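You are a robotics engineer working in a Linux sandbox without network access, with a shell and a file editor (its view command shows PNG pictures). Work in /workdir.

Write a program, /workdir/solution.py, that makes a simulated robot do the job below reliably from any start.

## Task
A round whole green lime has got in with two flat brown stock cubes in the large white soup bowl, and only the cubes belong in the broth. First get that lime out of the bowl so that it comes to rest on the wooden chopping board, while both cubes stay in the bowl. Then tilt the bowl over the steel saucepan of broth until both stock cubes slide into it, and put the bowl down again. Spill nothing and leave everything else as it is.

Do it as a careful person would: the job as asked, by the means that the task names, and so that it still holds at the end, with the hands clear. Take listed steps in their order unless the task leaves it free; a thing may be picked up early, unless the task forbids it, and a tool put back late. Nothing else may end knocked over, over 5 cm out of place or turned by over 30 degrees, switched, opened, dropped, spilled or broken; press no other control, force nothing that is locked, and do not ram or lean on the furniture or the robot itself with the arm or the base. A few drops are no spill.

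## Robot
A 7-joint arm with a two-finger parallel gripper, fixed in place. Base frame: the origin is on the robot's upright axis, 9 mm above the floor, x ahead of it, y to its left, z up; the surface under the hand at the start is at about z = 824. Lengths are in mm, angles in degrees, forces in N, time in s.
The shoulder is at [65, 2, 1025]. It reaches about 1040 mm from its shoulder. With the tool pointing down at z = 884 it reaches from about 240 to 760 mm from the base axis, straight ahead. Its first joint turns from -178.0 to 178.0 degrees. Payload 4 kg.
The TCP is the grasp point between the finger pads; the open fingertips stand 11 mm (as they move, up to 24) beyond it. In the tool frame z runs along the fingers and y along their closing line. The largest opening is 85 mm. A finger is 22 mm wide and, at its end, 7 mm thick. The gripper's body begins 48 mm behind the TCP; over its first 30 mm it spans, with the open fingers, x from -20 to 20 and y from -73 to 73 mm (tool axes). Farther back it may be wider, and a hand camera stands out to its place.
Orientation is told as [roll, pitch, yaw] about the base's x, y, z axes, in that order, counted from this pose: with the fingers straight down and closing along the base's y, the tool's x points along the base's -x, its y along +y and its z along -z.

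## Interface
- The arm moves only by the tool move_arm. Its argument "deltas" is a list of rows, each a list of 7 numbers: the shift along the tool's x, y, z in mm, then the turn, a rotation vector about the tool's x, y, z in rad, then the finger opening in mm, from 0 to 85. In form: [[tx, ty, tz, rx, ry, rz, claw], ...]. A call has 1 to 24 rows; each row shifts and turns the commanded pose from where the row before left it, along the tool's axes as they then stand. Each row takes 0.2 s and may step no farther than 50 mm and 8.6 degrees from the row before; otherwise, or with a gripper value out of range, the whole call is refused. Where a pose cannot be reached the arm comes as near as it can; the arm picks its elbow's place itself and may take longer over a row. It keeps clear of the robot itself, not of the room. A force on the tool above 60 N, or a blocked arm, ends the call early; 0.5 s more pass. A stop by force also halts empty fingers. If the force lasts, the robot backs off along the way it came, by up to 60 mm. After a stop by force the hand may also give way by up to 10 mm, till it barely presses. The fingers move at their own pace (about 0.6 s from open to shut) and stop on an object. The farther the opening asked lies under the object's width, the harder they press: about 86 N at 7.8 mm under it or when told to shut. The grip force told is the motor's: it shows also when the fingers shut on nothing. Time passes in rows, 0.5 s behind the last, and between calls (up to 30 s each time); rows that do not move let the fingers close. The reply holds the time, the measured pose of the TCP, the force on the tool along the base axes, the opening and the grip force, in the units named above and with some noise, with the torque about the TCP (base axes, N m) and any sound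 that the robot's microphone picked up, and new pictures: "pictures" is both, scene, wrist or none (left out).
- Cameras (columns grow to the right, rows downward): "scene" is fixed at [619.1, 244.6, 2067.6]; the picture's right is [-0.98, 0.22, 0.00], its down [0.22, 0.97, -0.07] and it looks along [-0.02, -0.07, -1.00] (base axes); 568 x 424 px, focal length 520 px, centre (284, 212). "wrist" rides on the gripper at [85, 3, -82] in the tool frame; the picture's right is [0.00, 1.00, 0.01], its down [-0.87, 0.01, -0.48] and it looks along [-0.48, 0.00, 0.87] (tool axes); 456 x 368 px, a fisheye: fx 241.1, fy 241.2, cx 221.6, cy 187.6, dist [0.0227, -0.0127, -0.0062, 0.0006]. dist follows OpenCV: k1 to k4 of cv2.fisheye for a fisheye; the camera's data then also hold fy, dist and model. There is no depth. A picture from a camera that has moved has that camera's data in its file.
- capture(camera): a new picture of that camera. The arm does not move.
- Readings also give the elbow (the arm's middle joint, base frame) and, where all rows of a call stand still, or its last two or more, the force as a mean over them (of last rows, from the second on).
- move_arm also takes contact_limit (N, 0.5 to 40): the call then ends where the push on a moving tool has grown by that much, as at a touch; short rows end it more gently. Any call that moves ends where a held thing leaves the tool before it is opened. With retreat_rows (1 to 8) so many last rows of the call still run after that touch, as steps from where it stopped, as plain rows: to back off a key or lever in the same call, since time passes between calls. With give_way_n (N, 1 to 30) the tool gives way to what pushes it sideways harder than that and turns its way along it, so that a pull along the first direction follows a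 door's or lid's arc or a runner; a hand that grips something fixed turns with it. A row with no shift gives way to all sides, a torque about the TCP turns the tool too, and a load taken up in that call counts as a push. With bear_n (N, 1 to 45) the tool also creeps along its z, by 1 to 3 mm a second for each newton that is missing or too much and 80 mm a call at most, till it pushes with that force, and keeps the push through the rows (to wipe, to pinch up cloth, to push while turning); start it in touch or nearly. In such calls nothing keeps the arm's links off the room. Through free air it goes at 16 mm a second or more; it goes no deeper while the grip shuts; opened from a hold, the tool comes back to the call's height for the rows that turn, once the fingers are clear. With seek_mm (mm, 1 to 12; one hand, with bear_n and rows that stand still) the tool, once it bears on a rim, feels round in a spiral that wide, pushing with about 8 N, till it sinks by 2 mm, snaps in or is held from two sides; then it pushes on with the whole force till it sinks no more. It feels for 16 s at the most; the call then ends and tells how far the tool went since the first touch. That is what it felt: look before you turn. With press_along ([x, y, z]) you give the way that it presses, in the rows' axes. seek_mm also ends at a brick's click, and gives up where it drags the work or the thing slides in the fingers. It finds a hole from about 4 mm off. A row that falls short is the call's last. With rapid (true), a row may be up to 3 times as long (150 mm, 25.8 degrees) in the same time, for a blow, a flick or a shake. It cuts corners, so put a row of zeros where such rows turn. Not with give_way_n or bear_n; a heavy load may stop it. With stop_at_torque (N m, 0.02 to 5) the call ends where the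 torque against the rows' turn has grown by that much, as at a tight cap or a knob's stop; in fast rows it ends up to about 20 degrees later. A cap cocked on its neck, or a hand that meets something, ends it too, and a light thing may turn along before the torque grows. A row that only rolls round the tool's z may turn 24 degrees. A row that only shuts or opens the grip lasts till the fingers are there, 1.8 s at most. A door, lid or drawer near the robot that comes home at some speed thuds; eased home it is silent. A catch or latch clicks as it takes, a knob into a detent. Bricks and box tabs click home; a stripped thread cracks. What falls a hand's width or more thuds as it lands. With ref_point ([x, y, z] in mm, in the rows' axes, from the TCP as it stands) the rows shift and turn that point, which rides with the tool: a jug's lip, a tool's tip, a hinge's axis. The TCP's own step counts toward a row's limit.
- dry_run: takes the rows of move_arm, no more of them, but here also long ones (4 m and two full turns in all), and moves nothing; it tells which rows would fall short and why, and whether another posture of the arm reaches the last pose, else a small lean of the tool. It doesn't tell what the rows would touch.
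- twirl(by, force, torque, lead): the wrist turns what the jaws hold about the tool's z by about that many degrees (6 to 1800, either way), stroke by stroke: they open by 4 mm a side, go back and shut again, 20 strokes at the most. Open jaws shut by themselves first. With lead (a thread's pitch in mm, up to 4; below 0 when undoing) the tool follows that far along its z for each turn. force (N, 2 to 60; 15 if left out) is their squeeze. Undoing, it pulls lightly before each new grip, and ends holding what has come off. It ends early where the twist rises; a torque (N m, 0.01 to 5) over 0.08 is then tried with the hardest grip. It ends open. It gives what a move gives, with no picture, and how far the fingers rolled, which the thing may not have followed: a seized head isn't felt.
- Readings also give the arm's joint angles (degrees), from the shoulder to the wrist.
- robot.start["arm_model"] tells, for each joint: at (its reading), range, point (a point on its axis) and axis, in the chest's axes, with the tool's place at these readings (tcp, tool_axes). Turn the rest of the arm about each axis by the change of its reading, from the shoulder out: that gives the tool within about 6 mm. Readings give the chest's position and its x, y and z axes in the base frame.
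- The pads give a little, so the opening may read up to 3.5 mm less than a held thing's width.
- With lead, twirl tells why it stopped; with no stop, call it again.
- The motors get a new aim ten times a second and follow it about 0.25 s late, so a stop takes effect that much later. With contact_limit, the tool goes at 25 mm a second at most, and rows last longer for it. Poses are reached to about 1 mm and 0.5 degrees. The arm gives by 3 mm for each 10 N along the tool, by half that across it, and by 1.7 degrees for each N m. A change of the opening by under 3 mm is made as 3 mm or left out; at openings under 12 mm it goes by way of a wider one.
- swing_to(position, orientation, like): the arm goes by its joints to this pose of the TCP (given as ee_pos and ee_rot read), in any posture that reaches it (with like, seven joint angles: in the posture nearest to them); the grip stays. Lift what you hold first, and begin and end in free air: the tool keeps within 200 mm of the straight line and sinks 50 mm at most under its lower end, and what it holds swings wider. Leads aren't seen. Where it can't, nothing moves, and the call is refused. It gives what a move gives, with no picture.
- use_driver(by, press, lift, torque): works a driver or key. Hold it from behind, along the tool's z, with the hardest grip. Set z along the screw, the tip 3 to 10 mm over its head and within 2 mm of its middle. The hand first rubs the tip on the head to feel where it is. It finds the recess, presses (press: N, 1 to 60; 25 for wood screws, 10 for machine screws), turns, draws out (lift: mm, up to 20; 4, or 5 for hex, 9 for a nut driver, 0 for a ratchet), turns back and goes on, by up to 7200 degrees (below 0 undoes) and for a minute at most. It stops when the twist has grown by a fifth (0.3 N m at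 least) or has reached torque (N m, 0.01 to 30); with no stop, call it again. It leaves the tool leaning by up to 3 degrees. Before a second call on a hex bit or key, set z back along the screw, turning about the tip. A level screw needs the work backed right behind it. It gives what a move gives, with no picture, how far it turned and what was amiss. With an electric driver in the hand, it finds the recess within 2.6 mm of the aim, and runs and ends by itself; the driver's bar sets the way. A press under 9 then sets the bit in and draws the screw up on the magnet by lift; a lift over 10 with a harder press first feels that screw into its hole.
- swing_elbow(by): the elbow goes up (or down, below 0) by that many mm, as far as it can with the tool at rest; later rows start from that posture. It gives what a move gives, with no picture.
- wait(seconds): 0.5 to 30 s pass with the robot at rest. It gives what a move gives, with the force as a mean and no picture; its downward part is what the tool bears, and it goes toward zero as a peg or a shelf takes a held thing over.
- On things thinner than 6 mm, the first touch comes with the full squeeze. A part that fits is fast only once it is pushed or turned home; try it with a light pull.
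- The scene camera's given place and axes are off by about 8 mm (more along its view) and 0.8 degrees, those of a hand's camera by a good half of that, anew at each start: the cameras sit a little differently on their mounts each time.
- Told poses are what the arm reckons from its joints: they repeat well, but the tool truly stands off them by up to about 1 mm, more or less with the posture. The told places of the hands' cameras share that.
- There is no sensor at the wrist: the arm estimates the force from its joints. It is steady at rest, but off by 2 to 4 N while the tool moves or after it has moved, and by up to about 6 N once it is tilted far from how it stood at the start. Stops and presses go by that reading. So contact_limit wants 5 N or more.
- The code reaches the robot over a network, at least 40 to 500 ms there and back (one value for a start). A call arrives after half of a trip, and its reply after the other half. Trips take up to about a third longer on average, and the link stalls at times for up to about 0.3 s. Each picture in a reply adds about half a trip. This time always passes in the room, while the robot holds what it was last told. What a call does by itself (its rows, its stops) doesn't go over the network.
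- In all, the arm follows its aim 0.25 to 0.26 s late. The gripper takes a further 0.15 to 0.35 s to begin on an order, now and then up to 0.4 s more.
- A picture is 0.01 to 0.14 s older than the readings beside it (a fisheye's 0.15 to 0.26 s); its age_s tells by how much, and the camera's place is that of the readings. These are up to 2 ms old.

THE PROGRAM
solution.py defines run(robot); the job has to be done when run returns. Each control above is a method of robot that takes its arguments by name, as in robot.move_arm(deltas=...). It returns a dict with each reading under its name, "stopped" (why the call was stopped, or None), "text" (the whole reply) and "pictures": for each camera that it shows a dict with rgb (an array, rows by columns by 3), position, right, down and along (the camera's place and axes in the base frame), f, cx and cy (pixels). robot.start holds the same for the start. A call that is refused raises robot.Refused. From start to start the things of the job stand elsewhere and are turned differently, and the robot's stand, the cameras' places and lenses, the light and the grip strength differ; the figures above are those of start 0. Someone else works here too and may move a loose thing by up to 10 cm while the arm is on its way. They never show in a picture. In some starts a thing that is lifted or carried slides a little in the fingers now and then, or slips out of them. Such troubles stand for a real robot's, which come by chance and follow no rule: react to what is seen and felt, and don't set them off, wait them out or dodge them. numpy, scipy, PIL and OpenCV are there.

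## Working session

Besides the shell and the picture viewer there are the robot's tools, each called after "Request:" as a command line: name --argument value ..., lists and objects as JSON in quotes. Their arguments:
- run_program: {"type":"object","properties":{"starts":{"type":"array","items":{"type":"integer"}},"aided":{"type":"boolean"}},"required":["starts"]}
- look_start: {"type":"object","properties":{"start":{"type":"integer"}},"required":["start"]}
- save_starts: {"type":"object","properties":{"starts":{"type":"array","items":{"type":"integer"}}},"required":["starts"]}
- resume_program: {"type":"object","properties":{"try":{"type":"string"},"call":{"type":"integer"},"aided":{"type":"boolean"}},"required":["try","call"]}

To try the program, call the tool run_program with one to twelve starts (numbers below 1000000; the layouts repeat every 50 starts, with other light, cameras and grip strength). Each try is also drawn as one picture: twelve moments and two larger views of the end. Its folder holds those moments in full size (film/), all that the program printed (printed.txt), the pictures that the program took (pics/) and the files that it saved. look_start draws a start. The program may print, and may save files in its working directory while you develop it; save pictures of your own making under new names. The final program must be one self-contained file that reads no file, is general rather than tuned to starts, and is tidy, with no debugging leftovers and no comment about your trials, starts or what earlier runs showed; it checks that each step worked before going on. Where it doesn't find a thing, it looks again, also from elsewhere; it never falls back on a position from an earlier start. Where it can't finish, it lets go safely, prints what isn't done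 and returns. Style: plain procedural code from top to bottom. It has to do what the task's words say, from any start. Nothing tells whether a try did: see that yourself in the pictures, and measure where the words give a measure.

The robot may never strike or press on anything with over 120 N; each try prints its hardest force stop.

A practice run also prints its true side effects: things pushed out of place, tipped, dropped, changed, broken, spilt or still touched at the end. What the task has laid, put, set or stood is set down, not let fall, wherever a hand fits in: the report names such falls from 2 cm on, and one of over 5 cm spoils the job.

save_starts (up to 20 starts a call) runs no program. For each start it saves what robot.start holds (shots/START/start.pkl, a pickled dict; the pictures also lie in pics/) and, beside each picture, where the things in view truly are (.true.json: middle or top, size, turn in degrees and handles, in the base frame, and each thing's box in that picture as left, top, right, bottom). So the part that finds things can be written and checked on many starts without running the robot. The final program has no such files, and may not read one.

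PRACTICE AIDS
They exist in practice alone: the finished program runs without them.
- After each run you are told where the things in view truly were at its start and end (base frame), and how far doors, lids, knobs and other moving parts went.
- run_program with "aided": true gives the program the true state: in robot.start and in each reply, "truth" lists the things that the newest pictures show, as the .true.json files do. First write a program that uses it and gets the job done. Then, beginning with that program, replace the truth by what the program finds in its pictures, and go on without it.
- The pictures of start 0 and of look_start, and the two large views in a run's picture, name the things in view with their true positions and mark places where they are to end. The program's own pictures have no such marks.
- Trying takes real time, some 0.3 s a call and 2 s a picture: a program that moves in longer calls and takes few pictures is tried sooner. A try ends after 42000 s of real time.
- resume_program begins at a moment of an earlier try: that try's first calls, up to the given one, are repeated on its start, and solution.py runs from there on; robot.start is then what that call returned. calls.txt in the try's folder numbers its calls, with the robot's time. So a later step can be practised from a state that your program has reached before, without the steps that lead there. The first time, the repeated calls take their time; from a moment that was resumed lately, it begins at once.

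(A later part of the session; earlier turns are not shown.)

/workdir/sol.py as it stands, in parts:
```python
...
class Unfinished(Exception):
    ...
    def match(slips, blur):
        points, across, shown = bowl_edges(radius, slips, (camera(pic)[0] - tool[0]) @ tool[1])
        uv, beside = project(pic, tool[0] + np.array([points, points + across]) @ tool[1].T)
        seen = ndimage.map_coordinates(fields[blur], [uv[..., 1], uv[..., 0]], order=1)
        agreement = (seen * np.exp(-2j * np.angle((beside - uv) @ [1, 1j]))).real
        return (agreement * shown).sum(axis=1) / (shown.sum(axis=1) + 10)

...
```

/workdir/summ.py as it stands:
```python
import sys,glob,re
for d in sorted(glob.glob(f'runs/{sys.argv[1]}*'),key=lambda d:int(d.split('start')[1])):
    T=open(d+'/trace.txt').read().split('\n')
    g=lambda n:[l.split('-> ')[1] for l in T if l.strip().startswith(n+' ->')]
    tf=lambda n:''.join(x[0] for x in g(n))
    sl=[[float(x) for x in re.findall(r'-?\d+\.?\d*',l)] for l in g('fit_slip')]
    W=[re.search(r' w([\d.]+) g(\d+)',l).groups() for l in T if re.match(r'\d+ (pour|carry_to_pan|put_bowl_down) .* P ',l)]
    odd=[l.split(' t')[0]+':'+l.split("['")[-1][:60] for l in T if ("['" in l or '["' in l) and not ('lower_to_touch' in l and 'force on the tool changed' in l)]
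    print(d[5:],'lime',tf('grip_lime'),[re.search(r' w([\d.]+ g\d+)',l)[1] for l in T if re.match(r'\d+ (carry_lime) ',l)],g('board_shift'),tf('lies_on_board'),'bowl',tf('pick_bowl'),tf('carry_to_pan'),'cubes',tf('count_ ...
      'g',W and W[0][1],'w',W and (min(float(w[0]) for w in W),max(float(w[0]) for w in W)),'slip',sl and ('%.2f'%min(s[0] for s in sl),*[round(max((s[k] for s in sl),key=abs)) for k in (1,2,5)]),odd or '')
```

Request:
run_program --starts '[38,38,38,105,114,34]'

```text
start 38: the program ran to its end; ended at 154 s after 68 calls; force stops 0; side effects: none; picture: runs/042_start38/film.png
truly, at the start (base frame, mm): lime middle [389.0, 130.0, 873.0], turned -89.0 degrees; chopping board top [638.0, 43.0, 859.0], turned -85.0 degrees; soup bowl middle [387.0, 146.0, 870.0], turned -93.0 degrees; saucepan middle [589.0, 511.0, 892.0], turned 87.0 degrees; stock cube middle [400.0, 158.0, 852.0], turned -95.0 degrees; stock cube middle [374.0, 158.0, 852.0], turned -80.0 degrees; four zone key middle [313.0, 405.0, 843.0], slid to -0.0 (shut 0.0, open 1.0); three zone key middle [315.0, 447.0, 843.0], slid to -0.0 (shut 0.0, open 1.0); two zone key middle [317.0, 488.0, 843.0], slid to -0.0 (shut 0.0, open 1.0); one zone key middle [319.0, 530.0, 843.0], slid to -0.0 (shut 0.0, open 1.0)
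truly, at the end (base frame, mm): lime middle [719.0, -75.0, 882.0], turned -92.0 degrees; chopping board top [638.0, 43.0, 859.0], turned -85.0 degrees; soup bowl middle [394.0, 141.0, 870.0], turned -112.0 degrees; saucepan middle [589.0, 511.0, 892.0], turned 87.0 degrees; spring onion leaf middle [630.0, -11.0, 868.0], turned to 0.0 degrees (shut -70.0, open 70.0); lime half middle [739.0, 56.0, 899.0], turned -86.0 degrees; spring onion leaf middle [613.0, -16.0, 867.0], turned to 0.0 degrees (shut -70.0, open 70.0); spring onion leaf middle [620.0, -10.0, 862.0], turned to 0.0 degrees (shut -70.0, open 70.0); spring onion leaf middle [628.0, 15.0, 863.0], turned to 0.0 degrees (shut -70.0, open 70.0); spring onion leaf middle [587.0, -6.0, 863.0], turned to 0.0 degrees (shut -70.0, open 70.0); spring onion leaf middle [595.0, 1.0, 862.0], turned to 0.0 degrees (shut -70.0, open 70.0); garlic clove middle [719.0, -254.0, 852.0], turned -73.0 degrees; glass citrus juicer middle [733.0, 50.0, 883.0], turned 136.0 degrees; garlic clove middle [668.0, -268.0, 852.0], turned -128.0 degrees; side plate middle [693.0, -271.0, 848.0], turned -93.0 degrees; garlic clove middle [705.0, -287.0, 852.0], turned 37.0 degrees
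truly, parts that move: four zone key slides from 0 (shut) to 1 (open) mm: -0 at the start, -0 to -0 on the way, -0 at the end; three zone key slides from 0 (shut) to 1 (open) mm: -0 at the start, -0 to -0 on the way, -0 at the end; two zone key slides from 0 (shut) to 1 (open) mm: -0 at the start, -0 to -0 on the way, -0 at the end; one zone key slides from 0 (shut) to 1 (open) mm: -0 at the start, -0 to -0 on the way, -0 at the end; spring onion leaf turns from -70 (shut) to 70 (open) degrees: 0 at the start, 0 to 0 on the way, 0 at the end; spring onion leaf turns from -70 (shut) to 70 (open) degrees: 0 at the start, 0 to 0 on the way, 0 at the end; spring onion leaf turns from -70 (shut) to 70 (open) degrees: -0 at the start, -0 to -0 on the way, 0 at the end; spring onion leaf turns from -70 (shut) to 70 (open) degrees: 0 at the start, 0 to 0 on the way, 0 at the end

start 105: the program ran to its end; ended at 169 s after 66 calls; force stops 0; side effects: none; picture: runs/042_start105/film.png
truly, at the start (base frame, mm): lime middle [359.0, 129.0, 868.0], turned -84.0 degrees; chopping board top [634.0, 60.0, 854.0], turned -80.0 degrees; soup bowl middle [358.0, 145.0, 865.0], turned -89.0 degrees; saucepan middle [496.0, 408.0, 887.0], turned 155.0 degrees; stock cube middle [370.0, 157.0, 847.0], turned -104.0 degrees; stock cube middle [344.0, 155.0, 847.0], turned -77.0 degrees; four zone key middle [267.0, 398.0, 838.0], slid to -0.0 (shut 0.0, open 1.0); three zone key middle [266.0, 439.0, 838.0], slid to -0.0 (shut 0.0, open 1.0); two zone key middle [266.0, 481.0, 838.0], slid to -0.0 (shut 0.0, open 1.0); one zone key middle [265.0, 523.0, 838.0], slid to -0.0 (shut 0.0, open 1.0)
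truly, at the end (base frame, mm): lime middle [725.0, -60.0, 878.0], turned -89.0 degrees; chopping board top [634.0, 60.0, 854.0], turned -80.0 degrees; soup bowl middle [352.0, 165.0, 865.0], turned -119.0 degrees; saucepan middle [496.0, 408.0, 887.0], turned 155.0 degrees; spring onion leaf middle [631.0, 5.0, 863.0], turned to 0.0 degrees (shut -70.0, open 70.0); spring onion leaf middle [616.0, -2.0, 862.0], turned to 0.0 degrees (shut -70.0, open 70.0); spring onion leaf middle [621.0, 5.0, 857.0], turned to 0.0 degrees (shut -70.0, open 70.0); lime half middle [734.0, 82.0, 895.0], turned -80.0 degrees; spring onion leaf middle [628.0, 31.0, 858.0], turned to 0.0 degrees (shut -70.0, open 70.0); spring onion leaf middle [589.0, 6.0, 858.0], turned to 0.0 degrees (shut -70.0, open 70.0); spring onion leaf middle [595.0, 14.0, 857.0], turned to -0.0 degrees (shut -70.0, open 70.0); garlic clove middle [715.0, -234.0, 847.0], turned -69.0 degrees; glass citrus juicer middle [729.0, 75.0, 878.0], turned 141.0 degrees; garlic clove middle [666.0, -251.0, 847.0], turned -124.0 degrees; oak chopping board middle [634.0, 60.0, 844.0], turned -80.0 degrees; side plate middle [691.0, -253.0, 843.0], turned -89.0 degrees
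truly, parts that move: four zone key slides from 0 (shut) to 1 (open) mm: -0 at the start, -0 to -0 on the way, -0 at the end; three zone key slides from 0 (shut) to 1 (open) mm: -0 at the start, -0 to -0 on the way, -0 at the end; two zone key slides from 0 (shut) to 1 (open) mm: -0 at the start, -0 to -0 on the way, -0 at the end; one zone key slides from 0 (shut) to 1 (open) mm: -0 at the start, -0 to -0 on the way, -0 at the end; spring onion leaf turns from -70 (shut) to 70 (open) degrees: 0 at the start, 0 to 0 on the way, 0 at the end; spring onion leaf turns from -70 (shut) to 70 (open) degrees: -0 at the start, -0 to -0 on the way, -0 at the end; spring onion leaf turns from -70 (shut) to 70 (open) degrees: -0 at the start, -0 to -0 on the way, 0 at the end; spring onion leaf turns from -70 (shut) to 70 (open) degrees: 0 at the start, 0 to 0 on the way, 0 at the end

start 114: the program ran to its end; ended at 168 s after 61 calls; force stops 0; side effects: none; picture: runs/042_start114/film.png
truly, at the start (base frame, mm): lime middle [385.0, 168.0, 883.0], turned -88.0 degrees; chopping board top [673.0, 118.0, 870.0], turned -73.0 degrees; soup bowl middle [382.0, 189.0, 881.0], turned -85.0 degrees; saucepan middle [562.0, 586.0, 904.0], turned 101.0 degrees; stock cube middle [399.0, 195.0, 862.0], turned -88.0 degrees; stock cube middle [363.0, 191.0, 862.0], turned -85.0 degrees; spring onion middle [541.0, 153.0, 878.0], turned -73.0 degrees; spring onion middle [583.0, 147.0, 878.0], turned -73.0 degrees; spring onion leaf middle [633.0, 57.0, 874.0], turned to 0.0 degrees (shut -70.0, open 70.0); teaspoon middle [575.0, 256.0, 877.0], turned 8.0 degrees; spring onion leaf middle [639.0, 66.0, 873.0], turned to 0.0 degrees (shut -70.0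, open 70.0); lemongrass stalk middle [533.0, -118.0, 853.0], turned -17.0 degrees; ginger piece middle [639.0, 199.0, 881.0], turned -73.0 degrees
truly, at the end (base frame, mm): lime middle [636.0, -34.0, 891.0], turned -92.0 degrees; chopping board top [673.0, 118.0, 870.0], turned -73.0 degrees; soup bowl middle [385.0, 186.0, 881.0], turned -84.0 degrees; saucepan middle [562.0, 586.0, 904.0], turned 101.0 degrees; spring onion leaf middle [661.0, 52.0, 878.0], turned to -0.0 degrees (shut -70.0, open 70.0); spring onion leaf middle [633.0, 57.0, 874.0], turned to 0.0 degrees (shut -70.0, open 70.0); spring onion leaf middle [677.0, 61.0, 879.0], turned to -0.0 degrees (shut -70.0, open 70.0); spring onion leaf middle [666.0, 60.0, 873.0], turned to 0.0 degrees (shut -70.0, open 70.0); spring onion leaf middle [639.0, 66.0, 873.0], turned to 0.0 degrees (shut -70.0, open 70.0); lemongrass stalk middle [533.0, -118.0, 853.0], turned -17.0 degrees; spring onion leaf middle [670.0, 87.0, 874.0], turned to 0.0 degrees (shut -70.0, open 70.0); garlic clove middle [728.0, -196.0, 862.0], turned -120.0 degrees; lemongrass stalk middle [546.0, -176.0, 853.0], turned -17.0 degrees; garlic clove middle [778.0, -174.0, 862.0], turned -65.0 degrees; side plate middle [754.0, -196.0, 858.0], turned -85.0 degrees; small garnish bowl middle [592.0, -257.0, 866.0], turned -85.0 degrees
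truly, parts that move: spring onion leaf turns from -70 (shut) to 70 (open) degrees: 0 at the start, 0 to 0 on the way, 0 at the end; spring onion leaf turns from -70 (shut) to 70 (open) degrees: 0 at the start, 0 to 0 on the way, 0 at the end; spring onion leaf turns from -70 (shut) to 70 (open) degrees: -0.1 at the start, -0.1 to -0 on the way, -0 at the end; spring onion leaf turns from -70 (shut) to 70 (open) degrees: 0 at the start, 0 to 0 on the way, 0 at the end; spring onion leaf turns from -70 (shut) to 70 (open) degrees: -0 at the start, -0 to -0 on the way, 0 at the end; spring onion leaf turns from -70 (shut) to 70 (open) degrees: -0 at the start, -0 to -0 on the way, -0 at the end; four zone key slides from 0 (shut) to 1 (open) mm: -0 at the start, -0 to -0 on the way, -0 at the end; three zone key slides from 0 (shut) to 1 (open) mm: -0 at the start, -0 to -0 on the way, -0 at the end

start 34: the program ran to its end; ended at 161 s after 66 calls; force stops 0; side effects: none; picture: runs/042_start34/film.png
truly, at the start (base frame, mm): lime middle [351.0, 165.0, 884.0], turned -78.0 degrees; chopping board top [618.0, 113.0, 871.0], turned -74.0 degrees; soup bowl middle [352.0, 182.0, 883.0], turned -86.0 degrees; saucepan middle [501.0, 449.0, 905.0], turned 172.0 degrees; stock cube middle [367.0, 192.0, 864.0], turned -95.0 degrees; stock cube middle [337.0, 192.0, 864.0], turned -73.0 degrees; lemongrass stalk middle [519.0, -141.0, 855.0], turned -2.0 degrees; pressed lime half middle [460.0, -254.0, 866.0], turned -16.0 degrees; lemongrass stalk middle [519.0, -168.0, 855.0], turned 0.0 degrees
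truly, at the end (base frame, mm): lime middle [725.0, 13.0, 894.0], turned -79.0 degrees; chopping board top [618.0, 113.0, 871.0], turned -74.0 degrees; soup bowl middle [355.0, 180.0, 883.0], turned -87.0 degrees; saucepan middle [501.0, 449.0, 905.0], turned 172.0 degrees; spring onion leaf middle [621.0, 57.0, 881.0], turned to -0.0 degrees (shut -70.0, open 70.0); lime half middle [718.0, 145.0, 913.0], turned -75.0 degrees; spring onion leaf middle [606.0, 49.0, 879.0], turned to -0.0 degrees (shut -70.0, open 70.0); spring onion leaf middle [611.0, 56.0, 874.0], turned to -0.0 degrees (shut -70.0, open 70.0); spring onion leaf middle [615.0, 83.0, 875.0], turned to -0.0 degrees (shut -70.0, open 70.0); spring onion leaf middle [577.0, 54.0, 876.0], turned to 0.0 degrees (shut -70.0, open 70.0); spring onion leaf middle [583.0, 63.0, 875.0], turned to 0.0 degrees (shut -70.0, open 70.0); glass citrus juicer middle [713.0, 138.0, 895.0], turned 147.0 degrees; garlic clove middle [735.0, -184.0, 864.0], turned -66.0 degrees; oak chopping board middle [618.0, 113.0, 861.0], turned -74.0 degrees; garlic clove middle [685.0, -204.0, 864.0], turned -121.0 degrees; side plate middle [711.0, -205.0, 860.0], turned -86.0 degrees
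truly, parts that move: spring onion leaf turns from -70 (shut) to 70 (open) degrees: 0 at the start, 0 to 0 on the way, 0 at the end; spring onion leaf turns from -70 (shut) to 70 (open) degrees: 0 at the start, 0 to 0 on the way, 0 at the end; spring onion leaf turns from -70 (shut) to 70 (open) degrees: -0.1 at the start, -0.1 to -0.1 on the way, -0.1 at the end; spring onion leaf turns from -70 (shut) to 70 (open) degrees: 0 at the start, 0 to 0 on the way, -0 at the end; spring onion leaf turns from -70 (shut) to 70 (open) degrees: -0.1 at the start, -0.1 to -0 on the way, -0 at the end; spring onion leaf turns from -70 (shut) to 70 (open) degrees: -0.1 at the start, -0.1 to -0 on the way, -0 at the end; four zone key slides from 0 (shut) to 1 (open) mm: -0 at the start, -0 to -0 on the way, -0 at the end; three zone key slides from 0 (shut) to 1 (open) mm: -0 at the start, -0 to -0 on the way, -0 at the end
```

```bash
cd /workdir && python3 summ.py 042 | cut -c1-330; cat > sl2.py <<'E'
import sys,glob,re
for run in sys.argv[1:]:
  for d in sorted(glob.glob(f'runs/{run}*')):
    print(d); on=False; out=''
    for l in open(d+'/trace.txt'):
        m=re.match(r'(\d+) (pick_bowl|carry_to_pan|pour|put_bowl_down|lower_to_touch|release_bowl) t(\d+) (\[.*?\]) (F\[.*?\]) (w\S+ g\d+)(.*)',l)
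        if m and (on or m[2]=='pick_bowl'):
            on=True; out+='\n%s %s t%s z%s %s %s %s'%(m[1],m[2][:4],m[3],m[4].strip('[]').split()[2],m[5],m[6],m[7].split("['")[1][:50] if "['" in m[7] else '')
        if 'fit_slip' in l: out+=l.split('->')[1].rstrip()
    print(re.sub(' +',' ',out))
E
python3 sl2.py 042_start38 042_start105
```

```text
042_start34 lime T ['45.5 g2', '45.5 g2'] ['0.00'] FTT bowl T T cubes 20 F spill F g 44 w (11.7, 11.7) slip ('0.62', -3, 1, -5) 
042_start38 lime T ['46.9 g1', '46.9 g2'] ['2.00'] FTT bowl T T cubes 20 F spill F g 24 w (10.5, 13.9) slip ('0.65', 8, -14, 8) 
042_start105 lime T ['47.1 g1', '47.1 g2'] ['2.00'] FTT bowl T T cubes 20 F spill F g 29 w (3.3, 8.7) slip ('0.54', -8, -29, 31) 
042_start114 lime T ['42.8 g1'] ['0.00'] FTT bowl T T cubes 20 F spill F g 33 w (12.4, 12.8) slip ('0.56', 2, 3, -6) 
runs/042_start38

42 pick t78 z953.4 F[ 1 -2 3] w30.3 g0 
43 pick t82 z884.7 F[0 0 3] w30.3 g0 
44 pick t84 z884.7 F[1 0 3] w11.6 g24 
45 pick t86 z914.9 F[-1 0 -7] w11.6 g23 (0.68 [ 0.4 0.5 -1.7 -1.1 0.2])
46 carr t89 z1050.7 F[-1 -1 -8] w11.6 g24 
47 carr t93 z1069.1 F[-2 0 -5] w13.9 g24 (0.69 [ 8.1 -0.1 -1.8 -3.9 0.6])
48 pour t98 z1059.3 F[-1 -1 -7] w13.6 g23 (0.70 [ 6. -4.7 0.6 -4. 6.3])
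49 pour t101 z1072.6 F[ 2 1 -5] w10.5 g24 (0.74 [-3.4 -9.1 2.3 0.2 8.1])
50 pour t106 z1081. F[ 2 -1 -4] w10.5 g24 (0.74 [-2.7 -6.8 2.2 -0.3 5. ])
51 pour t109 z1080.7 F[ 2 0 -3] w10.5 g24 (0.72 [ -4. -11.1 0.6 0.6 3.4])
52 pour t114 z1029.1 F[ 0 -1 -5] w11.2 g24 (0.72 [ -2.1 -10.7 2.1 -1.3 4.7])
53 put_ t118 z1015.9 F[ 1 0 -7] w11.2 g24 (0.67 [ -0.1 -12.4 2.3 -2.1 1.8])
54 put_ t121 z932.3 F[ 1 -1 -2] w11.2 g24 (0.65 [ 1.8 -13.9 1.5 -3.6 -4.9])
55 put_ t123 z898.7 F[ 0 0 -4] w11.2 g24 
56 lowe t125 z891.1 F[ 0 0 -2] w10.5 g24 stopped in row 6: the force on the tool changed by
57 lowe t126 z891.4 F[ 0 0 -3] w10.5 g24 stopped in row 3: the force on the tool changed by
58 lowe t128 z891.3 F[ 0 0 -2] w10.9 g24 stopped in row 3: the force on the tool changed by
59 rele t129 z891.3 F[ 0 -1 3] w19.0 g0 
60 rele t130 z891.3 F[ 0 -1 4] w30.3 g0 
61 rele t134 z903.6 F[1 1 2] w30.3 g0 
62 rele t138 z917.4 F[0 1 2] w30.3 g0 
63 rele t139 z958. F[ 0 -1 2] w30.3 g0 
runs/042_start105

42 pick t86 z948.1 F[ 0 -1 -2] w30.0 g0 
43 pick t90 z879.5 F[-1 0 -1] w30.0 g0 
44 pick t92 z879.2 F[-1 0 0] w11.7 g29 
45 pick t94 z910.4 F[-1 -1 -4] w11.7 g29 (0.56 [-0.4 0.4 -0.2 -0.8 -0.6])
46 carr t100 z1064.1 F[ 0 0 -5] w8.7 g29 (0.58 [-1.7 0.2 -1.7 -3.6 4.4])
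47 pour t105 z1056. F[ 2 -2 -3] w8.7 g29 (0.71 [-4.8 -0.2 -1.6 1.2 16.4])
48 pour t109 z1075.2 F[ 4 -2 -2] w3.3 g25 (0.77 [-6.6 -1.3 -0.8 -2.2 23.1])
49 pour t112 z1079.7 F[ 4 -3 -2] w3.3 g24 (0.74 [-8.5 -1.6 -0.9 -0.7 24.7])
50 pour t115 z1074.5 F[ 2 -3 0] w3.3 g25 (0.73 [-7.1 -0. -0.8 -1.6 21. ])
51 pour t121 z1042.1 F[ 1 -1 -3] w3.6 g26 (0.71 [-4.7 -1.6 0.1 -3.3 27.8])
52 put_ t126 z1053. F[ 1 0 -4] w3.6 g25 (0.60 [-3.8 -1.6 -0.3 -1.7 31.3])
53 put_ t128 z955.4 F[ 0 1 -3] w6.0 g28 (0.54 [ 7.8 -29.1 -6.5 5.9 28.6])
54 put_ t134 z921.1 F[ 1 -1 -1] w4.5 g26 
55 lowe t137 z887.4 F[0 3 3] w4.8 g27 
56 rele t140 z889. F[ 0 0 -2] w13.2 g1 
57 rele t141 z888.6 F[ 1 -2 0] w30.3 g0 
58 rele t145 z896.8 F[ 1 -2 -1] w30.3 g0 
59 rele t149 z909.7 F[ 0 -1 -2] w30.0 g0 
60 rele t151 z944.5 F[-1 -1 -2] w30.0 g0 
```

```bash
cd /workdir && ls runs | tr '\n' ' '; for f in exp3.py exp4.py exp5.py; do echo "== $f"; head -c 1500 $f; done; grep -rhoE "^(RIM_DEPTH|WALL_LEAN) *= *[0-9.]+" runs --include=*.py | sort | uniq -c; ls runs/020*
```

```text
002_start0 003_start4 004_start4 005_start4 006_start4 007_start0 007_start2 007_start3 008_start2 009_start2 010_start1 010_start10 010_start2 010_start5 011_start11 011_start12 011_start13 011_start14 011_start15 011_start16 011_start17 011_start4 011_start6 011_start7 011_start8 011_start9 012_start13 013_start10 013_start12 013_start13 013_start17 013_start5 013_start8 014_start5 015_start17 016_start5 017_start5 018_start5 019_start5 020_start11 021_start5 022_start10 022_start13 022_start17 022_start18 022_start19 022_start5 022_start55 022_start63 023_start5 024_start5 025_start5 026_start10 026_start12 026_start13 026_start17 026_start5 026_start51 026_start52 026_start54 026_start56 026_start57 026_start58 026_start59 027_start17 028_start5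 029_start5 030_start5 031_start5 032_start5 033_start12 033_start17 033_start5 033_start54 033_start56 033_start58 034_start100 034_start103 034_start105 034_start106 034_start110 034_start111 034_start112 034_start113 034_start114 034_start115 034_start118 034_start17 035_start100 035_start113 035_start155 035_start160 035_start163 035_start167 036_start113 037_start113 038_start20 038_start21 038_start22 038_start23 038_start24 038_start25 038_start26 038_start27 038_start28 038_start29 038_start30 038_start31 039_start103 039_start25 039_start31 040_start32 040_start33 040_start34 040_start35 040_start36 040_start37 040_start38 040_start39 040_start40 040_start41 040_start42 040_start43 041_start34 041_start38 042_start105 042_start114 042_start34 042_start38 == exp3.py
import io,contextlib
def q(*a,**k):
    with contextlib.redirect_stdout(io.StringIO()): return upd(go(*a,**k))
def job(robot):
    r=note(robot.start,'start')
    q(robot,[],30,pictures='wrist',still=1)
    c0,rad=rim()
    for beta,pitch,depth,daz,al in CFG:
        c,rad=rim(); az=azi(c)+daz
        be=np.radians(beta); g=hd(180); z=-(np.cos(be)*Z+np.sin(be)*g); x=-np.cross(Z,g); RG=np.c_[x,np.cross(z,x),z]@turn([0,1,0],-pitch)
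        PG=g*(rad-2)+z*depth/2-RG[:,2]*(24-depth/2)
        def tool(c,B): return c+B@PG,B@RG
        B0=turn(Z,az); p,R=tool(c,B0)
        q(robot,[(p-z*55,R)],30)
        q(robot,[(p,R)],30,step=10,contact_limit=7)
        r=q(robot,[],0,still=2)
        def rep(r,cc,B):
            b=TR['soup bowl']; e=np.array(b['centre'])-(cc-B[:,2]*b['size'][2]/2)
            return '%s t%d w%.1f F%.1f|'%(np.round(B.T@e).astype(int),b['tilt'],r['width'],r['contact_force'][2])
        out=['w%.1f g%d'%(r['width'],r['grip_force'])]
        hi=c0+Z*170+hd(az)*200
        out.append(rep(q(robot,[tool(c+Z*100,B0),tool(hi,B0)],0,step=25,pictures='wrist',still=2),hi,B0))
        u=B0@hd(-al); B=turn(np.cross(Z,u),100)@B0
        out.append(rep(q(robot,[tool(hi,turn(np.cross(Z,u),t)@B0) for t in range(5,101,5)],0,pictures='wrist',still=2),hi,B))
        out.append(rep(q(robot,[],0,pictures='wrist',still=20),hi,B))
        out.append(rep(q(robot,[tool(hi,turn(np.cross(Z,u),t)@B0) for t in range(95,-1,-5)],0,pictures='wrist',still=2),hi,B0))
        q(robot,[tool(c0+Z*10== exp4.py
import io,contextlib
def q(*a,**k):
    with contextlib.redirect_stdout(io.StringIO()): return upd(go(*a,**k))
def job(robot):
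    r=note(robot.start,'start')
    q(robot,[],34,pictures='wrist',still=1)
    c0,rad=rim()
    for beta,depth,off in CFG:
      out=[]
      for claw in (0,5,7):
        c,rad=rim(); az=azi(c0)
        be=np.radians(beta); g=hd(180); z=-(np.cos(be)*Z+np.sin(be)*g); x=-np.cross(Z,g); RG=np.c_[x,np.cross(z,x),z]
        PG=g*(rad+off)+z*(depth-24)
        def tool(c,B): return c+B@PG,B@RG
        B0=turn(Z,az); p,R=tool(c,B0)
        if claw==0: q(robot,[(p-z*55,R)],34)
        q(robot,[(p,R)],34,step=10)
        r=q(robot,[],claw,still=2)
        def rep(r,cc,B):
            b=TR['soup bowl']; e=np.array(b['centre'])-(cc-B[:,2]*b['size'][2]/2)
            return '%s t%d w%.1f g%.0f |'%(np.round(B.T@e).astype(int),b['tilt'],r['width'],r['grip_force'])
        out+=['w%.1f g%.0f'%(r['width'],r['grip_force'])]
        out.append(rep(q(robot,[tool(c+Z*25,B0)],claw,step=12,pictures='wrist',still=3,tag='%d %d %d'%(beta,depth,claw)),c+Z*25,B0))
        q(robot,[tool(c0,B0)],claw,step=6)
        q(robot,[],34,still=2,pictures='wrist')
      p,R=pose(); q(robot,[(p-z*60,R)],34,step=15,pictures='wrist')
      print((beta,depth),*out)
CFG=[(19.5,31,1),(19.5,37,1),(25,31,3),(25,37,3),(30,37,5),(30,44,5),(25,44,3),(35,44,7),(35,52,7)]
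== exp5.py
import io,contextlib
def q(*a,**k):
    with contextlib.redirect_stdout(io.StringIO()): return upd(go(*a,**k))
def job(robot):
    r=note(robot.start,'start'); p,R=pose()
    for d in ([0,0,0],[0,0,30],[0,0,60],[0,0,120],[70,40,120],[140,80,130],[210,120,140],[275,165,150],[210,120,140]):
        r=q(robot,[(p+d,R)],0,step=8,pictures='wrist',still=1)
        print(r['t'],d,r['width'],r['grip_force'],TR['soup bowl']['tilt'],np.round(np.array(TR['soup bowl']['centre'])-r['ee_pos']),r['ft_torque'])
    for step in (25,35,49):
      for way in ([[0,0,120],[0,0,0]],[[0,0,120],[275,165,150]]):
        r=q(robot,[(p+d,R) for d in way],0,step=step,pictures='wrist',still=1)
        print(r['t'],step,r['width'],r['grip_force'],TR['soup bowl']['tilt'],np.round(np.array(TR['soup bowl']['centre'])-r['ee_pos']))
     20 RIM_DEPTH = 31.0
     88 RIM_DEPTH = 42.0
     14 RIM_DEPTH = 44.0
     20 WALL_LEAN = 19.5
     88 WALL_LEAN = 24.5
     14 WALL_LEAN = 25.0
calls.txt
film
film.png
log.pkl
printed.txt
solution.py
trace.txt
```

```bash
cd /workdir && for r in 016 017 018 019 020 021; do echo "== $r"; grep -h "^CFG" runs/${r}_*/solution.py | cut -c1-200; head -c 1900 runs/${r}_*/printed.txt | tr -s ' ' | cut -c1-210; done; python3 sl2.py 034_start105 034_start113 | cut -c1-110 | grep -v rele | head -42
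```

```text
== 016
57.1 57.1 0.1 1.3 80 [-0.2, -1.4, 2.6] None
51.1 51.2 0.1 1.9 80 [-0.2, -1.4, 2.6] None
48.1 47.9 0.6 1.4 78 [-0.5, -1.4, 2.5] None
45.1 45.9 5.0 1.4 76 [-0.4, -1.3, 2.7] None
45.1 45.9 5.1 1.5 76 [-0.3, -1.2, 2.7] None
45.1 45.9 5.3 1.4 76 [-0.3, -1.2, 2.7] None
42.1 37.6 34.6 2.4 69 [-1.0, -1.3, 4.9] None
42.1 41.9 0.1 1.0 72 [1.9, -1.0, 2.6] None
42.1 41.9 0.0 1.5 73 [1.9, -1.0, 2.6] None
51.1 50.8 0.0 1.6 71 [1.9, -1.0, 2.6] None
51.1 50.8 0.0 1.5 71 [1.9, -1.0, 2.6] None
== 017
49.1 49.2 0.1 2.1 80
44.6 44.9 0.1 2.4 74
44.6 44.9 0.1 1.9 74
51.1 50.8 0.0 2.3 73
43.6 43.9 0.1 2.3 75
43.6 43.9 0.4 1.9 75
51.1 50.8 0.2 2.1 73
42.6 42.9 0.0 2.0 76
42.6 42.9 0.1 1.9 75
51.1 50.8 0.0 2.2 74
41.6 42.2 1.1 2.3 74
41.6 42.2 2.0 1.9 74
51.1 51.2 0.0 2.1 73
40.6 40.9 9.9 2.0 73
40.6 40.9 9.4 1.8 72
51.1 51.2 0.0 2.3 74
51.1 51.2 0.1 1.9 73
== 018
go 40 36.3 39.5 2.3 | w 40.3 0.8 1.4 | w 40.3 0.1 1.3 | w 40.3 0.0 1.4 | w 40.3 0.2 1.4 | w 40.3 0.1 1.4 | w 40.3 0.0 1.3 | w5 40.3 0.1 5.9 | row 40.3 0.0 0.9 | row 40.3 0.2 1.3 | row 39.9 0.1 1.3 | still 40.3 
== 019
49.0> 49.2 0.1 3.0 | 44.6> 45.2 0.2 1.4 | 40.0> 39.9 0.0 1.5 | 38.0> 37.3 0.3 1.6 | 37.0> 37.3 0.1 1.0 | 35.5> 37.3 0.0 1.1 | 50.0> 50.2 0.1 1.5 | 48.0> 47.2 0.0 1.5 | 57.0> 57.1 0.5 1.3 | 
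46.6> 47.2 1.1 3.5 | 45.6> 45.9 5.1 1.3 | 44.6> 43.6 46.9 1.2 | 43.6> 43.6 0.0 1.4 | 42.6> 42.9 0.5 1.5 | 41.6> 41.9 1.9 1.5 | 40.6> 41.9 0.1 2.1 | 39.6> 39.9 0.1 1.5 | 38.6> 39.3 1.2 1.5 | 37.6> 37.6 10.1 1.7 
== 020
47.5> 47.5 1.2 1.2 | 46.5> 47.2 3.8 1.0 | 45.5> 46.8 5.3 1.2 | 44.5> 46.5 10.4 1.0 | 43.5> 46.0 12.9 1.0 | 42.5> 45.5 19.0 1.1 | 41.5> 45.2 22.1 1.2 | 40.5> 45.2 29.7 1.2 | 39.5> 44.8 31.4 1.9 | 38.5> 43.5 36.2
== 021

yaw -0.12
45.6> 46.5 4.8 1.5 | 44.6> 45.9 7.6 1.5 | 43.6> 45.2 13.9 1.6 | 42.1> 41.9 0.1 2.5 | 
yaw -0.12
45.6> 45.2 0.1 1.5 | 44.6> 44.6 0.2 1.3 | 43.6> 43.6 0.9 1.5 | 42.1> 41.9 9.4 1.5 | 
yaw 0.36
45.6> 45.2 0.0 1.5 | 44.6> 44.6 0.1 1.5 | 43.6> 43.6 2.1 1.5 | 42.1> 42.2 8.5 1.6 | 
runs/034_start105

41 pick t84 z949.2 F[ 0 -2 -2] w30.0 g0 
42 pick t88 z881.2 F[-1 0 0] w29.7 g0 
43 pick t90 z880.6 F[ 0 0 -2] w11.7 g29 
44 pick t94 z911. F[ 1 0 -5] w10.8 g29 (0.57 [-1.7 1.5 -0.8 -0.3 0.8])
45 carr t99 z1066.8 F[ 0 0 -4] w9.6 g29 (0.65 [-5.1 1.9 -1.1 -0.3 11.4])
46 pour t104 z1063.6 F[ 2 -2 -4] w3.3 g25 (0.73 [-4.1 0.5 -2.2 -0.5 17.7])
47 pour t108 z1075.2 F[ 2 -2 -2] w3.3 g25 (0.76 [-6.2 1.1 -2.1 -2.1 18.5])
48 pour t111 z1079.4 F[ 5 -4 -3] w3.3 g25 (0.75 [-7.9 0.6 -1.8 -0.8 20.9])
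49 pour t114 z1075.6 F[ 4 -5 -1] w3.3 g25 (0.71 [-8.3 2.6 -1.5 -1.3 19.5])
50 pour t120 z1041. F[ 0 -2 -5] w3.3 g25 (0.71 [-4.8 -1.7 -0.5 -2.3 22.2])
51 put_ t125 z1047.3 F[ 1 -1 -5] w4.8 g27 (0.55 [ -9.6 -22.2 2.3 4.2 25.2])
52 put_ t129 z947.3 F[ 1 0 -4] w4.8 g26 (0.68 [ 7.3 -2.9 -0.1 -7.6 29.1])
53 put_ t133 z934.2 F[ 1 -1 -2] w5.1 g28 
54 lowe t137 z907.9 F[-1 -2 0] w2.7 g25 stopped in row 14: the force on the tool changed b
runs/034_start113

39 pick t87 z940.9 F[ 1 -4 2] w30.4 g0 
40 pick t91 z872.5 F[ 0 -1 1] w30.4 g0 
41 pick t93 z872.3 F[1 0 1] w12.0 g43 
42 pick t95 z903.7 F[ 1 -1 1] w4.4 g40 (0.74 [-3.8 -1.2 -0.2 -0.8 33.6]) (0.73 [-3.7 -1.4 0. -0.7 34. ])
43 put_ t98 z943.8 F[1 0 0] w0.0 g31 stopped in row 5: the held thing left the tool; th
51 pick t119 z939.7 F[ 1 -3 1] w30.4 g0 
52 pick t123 z872.1 F[-1 -1 4] w30.4 g0 
53 pick t124 z872.2 F[-1 0 5] w10.8 g43 
54 pick t127 z902.3 F[-1 -1 -2] w10.8 g44 (0.64 [ 1.6 0.1 -0.9 -2.2 -6.6])
55 carr t131 z1034.5 F[-1 -4 -2] w10.4 g43 
56 carr t134 z1052.4 F[ 0 -4 -1] w10.4 g43 (0.69 [-2.5 -0.1 -1. 0.8 1.4])
57 pour t140 z1045.9 F[-2 -2 -1] w10.0 g43 (0.73 [-4.1 0.6 -0.8 0.6 4.6])
58 pour t143 z1061.4 F[-2 -3 -2] w10.0 g43 (0.74 [-4.8 0.2 -0.5 2.3 6.8])
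59 pour t147 z1070.9 F[-4 -6 -1] w9.6 g43 (0.74 [-5.2 -1.6 -0.8 1.5 6.6])
60 pour t150 z1070.1 F[-3 -6 0] w9.6 g43 (0.73 [-4.5 -0.6 -0.6 0.7 4.6])
61 pour t156 z1019. F[ 0 -2 0] w9.2 g42 (0.70 [-6.2 -2.5 -1. 0.5 13.3])
62 put_ t161 z1016. F[ 0 -1 -1] w3.2 g39 (0.69 [-4.9 -1.5 -0.2 -1.7 22.3])
63 put_ t164 z939.2 F[-1 -1 -1] w3.2 g39 (0.68 [-5.9 -0.4 0.1 -1.3 24.4])
64 put_ t166 z912.9 F[ 0 -1 0] w3.2 g39 
65 lowe t169 z897.6 F[ 0 -1 3] w3.2 g38 stopped in row 10: the force on the tool changed b
```

```bash
cd /workdir && for r in 023 024 025 028 029 030 031 032; do echo "== $r"; head -c 2300 runs/${r}_*/printed.txt | tr -s ' ' | cut -c1-200; done
```

```text
== 023
== 024
== 025
== 028

 s2 1.3: +1.6/0(2.2) [L=46.7] +1.1/4(3.1) +0.1/7(3.1) -0.2/10(3.2) +1.1/3(2.8) +0.1/8(3.2) -0.2/9(3.1) +0.1/8(3.1) -0.2/9(3.2) -0.2/9(3.2) +1.1/4(3.0) +0.1/8(3.2) 
 s4 1.3: -0.2/10(4.0) +1.1/4(3.9) -0.2/10(3.8) +1.1/3(3.8) -0.2/8(4.0) -0.2/10(3.5) +1.1/4(3.9) -0.2/8(3.8) -0.2/11(4.1) +1.1/4(3.8) -0.2/9(4.1) +0.5/0!(3.7) 
 s1 1.3: +0.1/0(1.9) [L=43.2] +1.0/3(1.8) +1.0/2(2.1) +0.3/3(2.3) +1.0/3(2.1) +1.0/2(1.9) +1.0/4(2.0) +1.0/3(2.2) +1.0/2(2.1) +1.0/2(1.9) +1.0/3(2.0) +1.0/2(2.1) 
 s3 1.3: +0.3/4(2.6) +1.0/2(3.0) +1.0/2(3.0) +0.3/4(2.7) +1.0/2(2.9) +1.0/2(3.0) +0.3/3(3.0) +1.0/3(2.9) +1.0/2(3.0) +0.3/4(2.7) +1.0/3(2.8) +1.0/2(2.6) 
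 s2 2.2: +9.8/1!(2.8) +0.9/7(3.2) -4.0/40(3.1) [L=39.5] +2.3/2!(3.0) +1.0/8(3.2) -3.0/45(3.2) [L=36.6] +9.5/0!(3.1) +0.2/0(3.2) [L=34.6] +0.9/12(2.5) +1.6/6(3.3) +1.3/7(3.2) +1.3/8(3.2) 
 s4 2.2: +0.9/0!(3.8) +0.9/1(4.0) +0.3/3(3.9) +0.9/2(3.7) +0.9/1(3.8) +0.9/1(3.6) +0.3/3(3.8) +0.9/2(3.9) +0.9/2(3.8) +0.9/2(3.6) +0.3/3(3.7) +0.9/2(4.0) 
 s1 2.2: +0.3/3(2.1) +0.3/3(2.0) +0.9/2(2.2) +0.9/1(2.2) +0.3/3(2.5) +0.9/2(2.3) +0.9/1(2.3) +0.3/4(2.6) +0.9/2(2.4) +0.3/2(1.9) +0.9/2(2.3) +0.9/1(2.2) 
 s3 2.2: +0.3/3(3.0) +0.9/2(2.9) +0.9/2(3.0) +0.9/1(2.7) +0.3/4(2.8) +0.9/2(2.9) +0.9/1(3.1) +0.9/1(2.8) +0.9/3(2.8) +0.9/2(2.8) +0.9/2(2.9) +0.9/2(3.1) 
== 029

 s5 -2: +0.3/0(3.9) +0.3/0(4.0) +0.3/0(4.0) +0.3/0(3.7) +0.3/0(3.8) 
 s6 -2: +1.6/0(3.3) +1.6/0(3.4) +1.6/0(3.4) +1.6/0(3.7) +1.6/0(3.4) 
 s5 2.2: +0.9/6(3.5) +2.2/0(4.2) [L=46.4] +1.3/7(4.0) +1.3/8(3.8) +1.3/7(3.9) +1.3/0(4.3) [L=42.1] +1.3/5(4.0) +1.3/6(4.0) +1.3/7(4.0) +1.0/9(4.3) +1.3/6(3.7) +1.3/7(3.8) +1.3/7(3.9) +0.4/11(4.0) +1.3
 s6 2.2: +1.7/3(3.4) +2.0/2(3.3) +2.0/2(3.6) +1.7/3(3.3) +2.0/3(3.5) +2.0/2(3.4) +2.0/2(3.5) +1.7/4(3.4) +2.0/2(3.6) +2.0/2(3.6) +1.7/4(3.3) +2.0/3(3.4) +2.0/2(3.4) +1.7/4(3.4) +2.0/3(3.5) 
 s5 3.0: +1.2/13(4.3) +1.2/13(4.2) +1.2/14(4.0) +1.2/13(4.1) +1.2/12(4.3) +1.2/14(4.2) +1.2/14(4.1) +1.2/13(3.9) +2.1/8(3.6) +1.2/13(4.2) +2.1/0(4.1) [L=38.5] +1.8/10(4.0) +1.8/9(4.0) +1.8/8(3.6) +1.8
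== 030

 1.0 -2: +2.5/0 +2.5/0 +2.5/0 
 1.2 -2.1: +0.4/0 +0.4/0 +0.4/0 
 1.4 -2.2: +0.3/0 +0.3/0 +0.3/0 
 1.7 -2.3: +3.5/0 +3.5/0 +3.5/0 
 1.1 2.2: +2.7/0 +2.7/0 +2.7/0 +2.7/0 +2.7/0 +2.7/0 +2.7/0 +2.7/0 +2.7/0 +2.7/0 +2.7/0 +2.7/0 +2.7/0 +2.7/0 +2.7/0 +2.7/0 +2.7/0 +2.7/0 +2.7/0 +2.7/0 +2.7/0 +2.7/0 +2.7/0 +2.7/0 +2.7/0 +2.7/0 +2.7/0 +
 1.1 2.8: +1.7/6 +1.3/7 +1.3/7 +1.3/7 +1.3/8 +1.3/7 +1.3/7 +1.3/7 +1.3/7 +1.3/8 +1.3/8 +2.3/5! +1.3/7 +1.3/7 +1.3/7 +1.3/8 +1.3/7 +1.3/7 +8.9/2! +1.7/6 +1.3/7 +1.3/7 +1.3/8 +1.3/8 +1.3/7 
== 031
{'by': -6, 'force': 4, 'lead': -0.5} 5.7 [358.2, 123.5, 882.0] [0.1, -0.1, -86.5] 35.6 0.0 None strokes: 1
{'by': 6, 'force': 4} 5.5 [358.3, 123.8, 881.8] [0.1, -0.1, -92.6] 32.0 0.0 None strokes: 1
{'by': 6, 'force': 4, 'lead': -0.5} 5.5 [358.5, 123.3, 882.0] [0.0, -0.1, -98.5] 32.0 0.0 None strokes: 1
{'by': -20, 'force': 4, 'lead': -2} 5.7 [358.7, 123.2, 882.3] [0.3, -0.2, -78.5] 32.0 0.3 None strokes: 1
{'by': 20, 'force': 4, 'lead': -2} 5.7 [358.9, 123.2, 882.9] [0.3, -0.1, -98.3] 32.0 0.2 None strokes: 1
47 47.2 0.0
46.5 47.2 0.0
46 45.9 0.4
== 032
close 46.6 47.2/0.6 x17 46.9/1.5 x8
close 46.2 46.9/1.5 x17 47.2/0.8 x3 46.5/2.7 x5
close 45.9 46.9/1.9 x11 46.5/3.0 x14
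44.9 0.0
hold 44.9/0.1 x25
hold moving 44.9/0.1 x15
```

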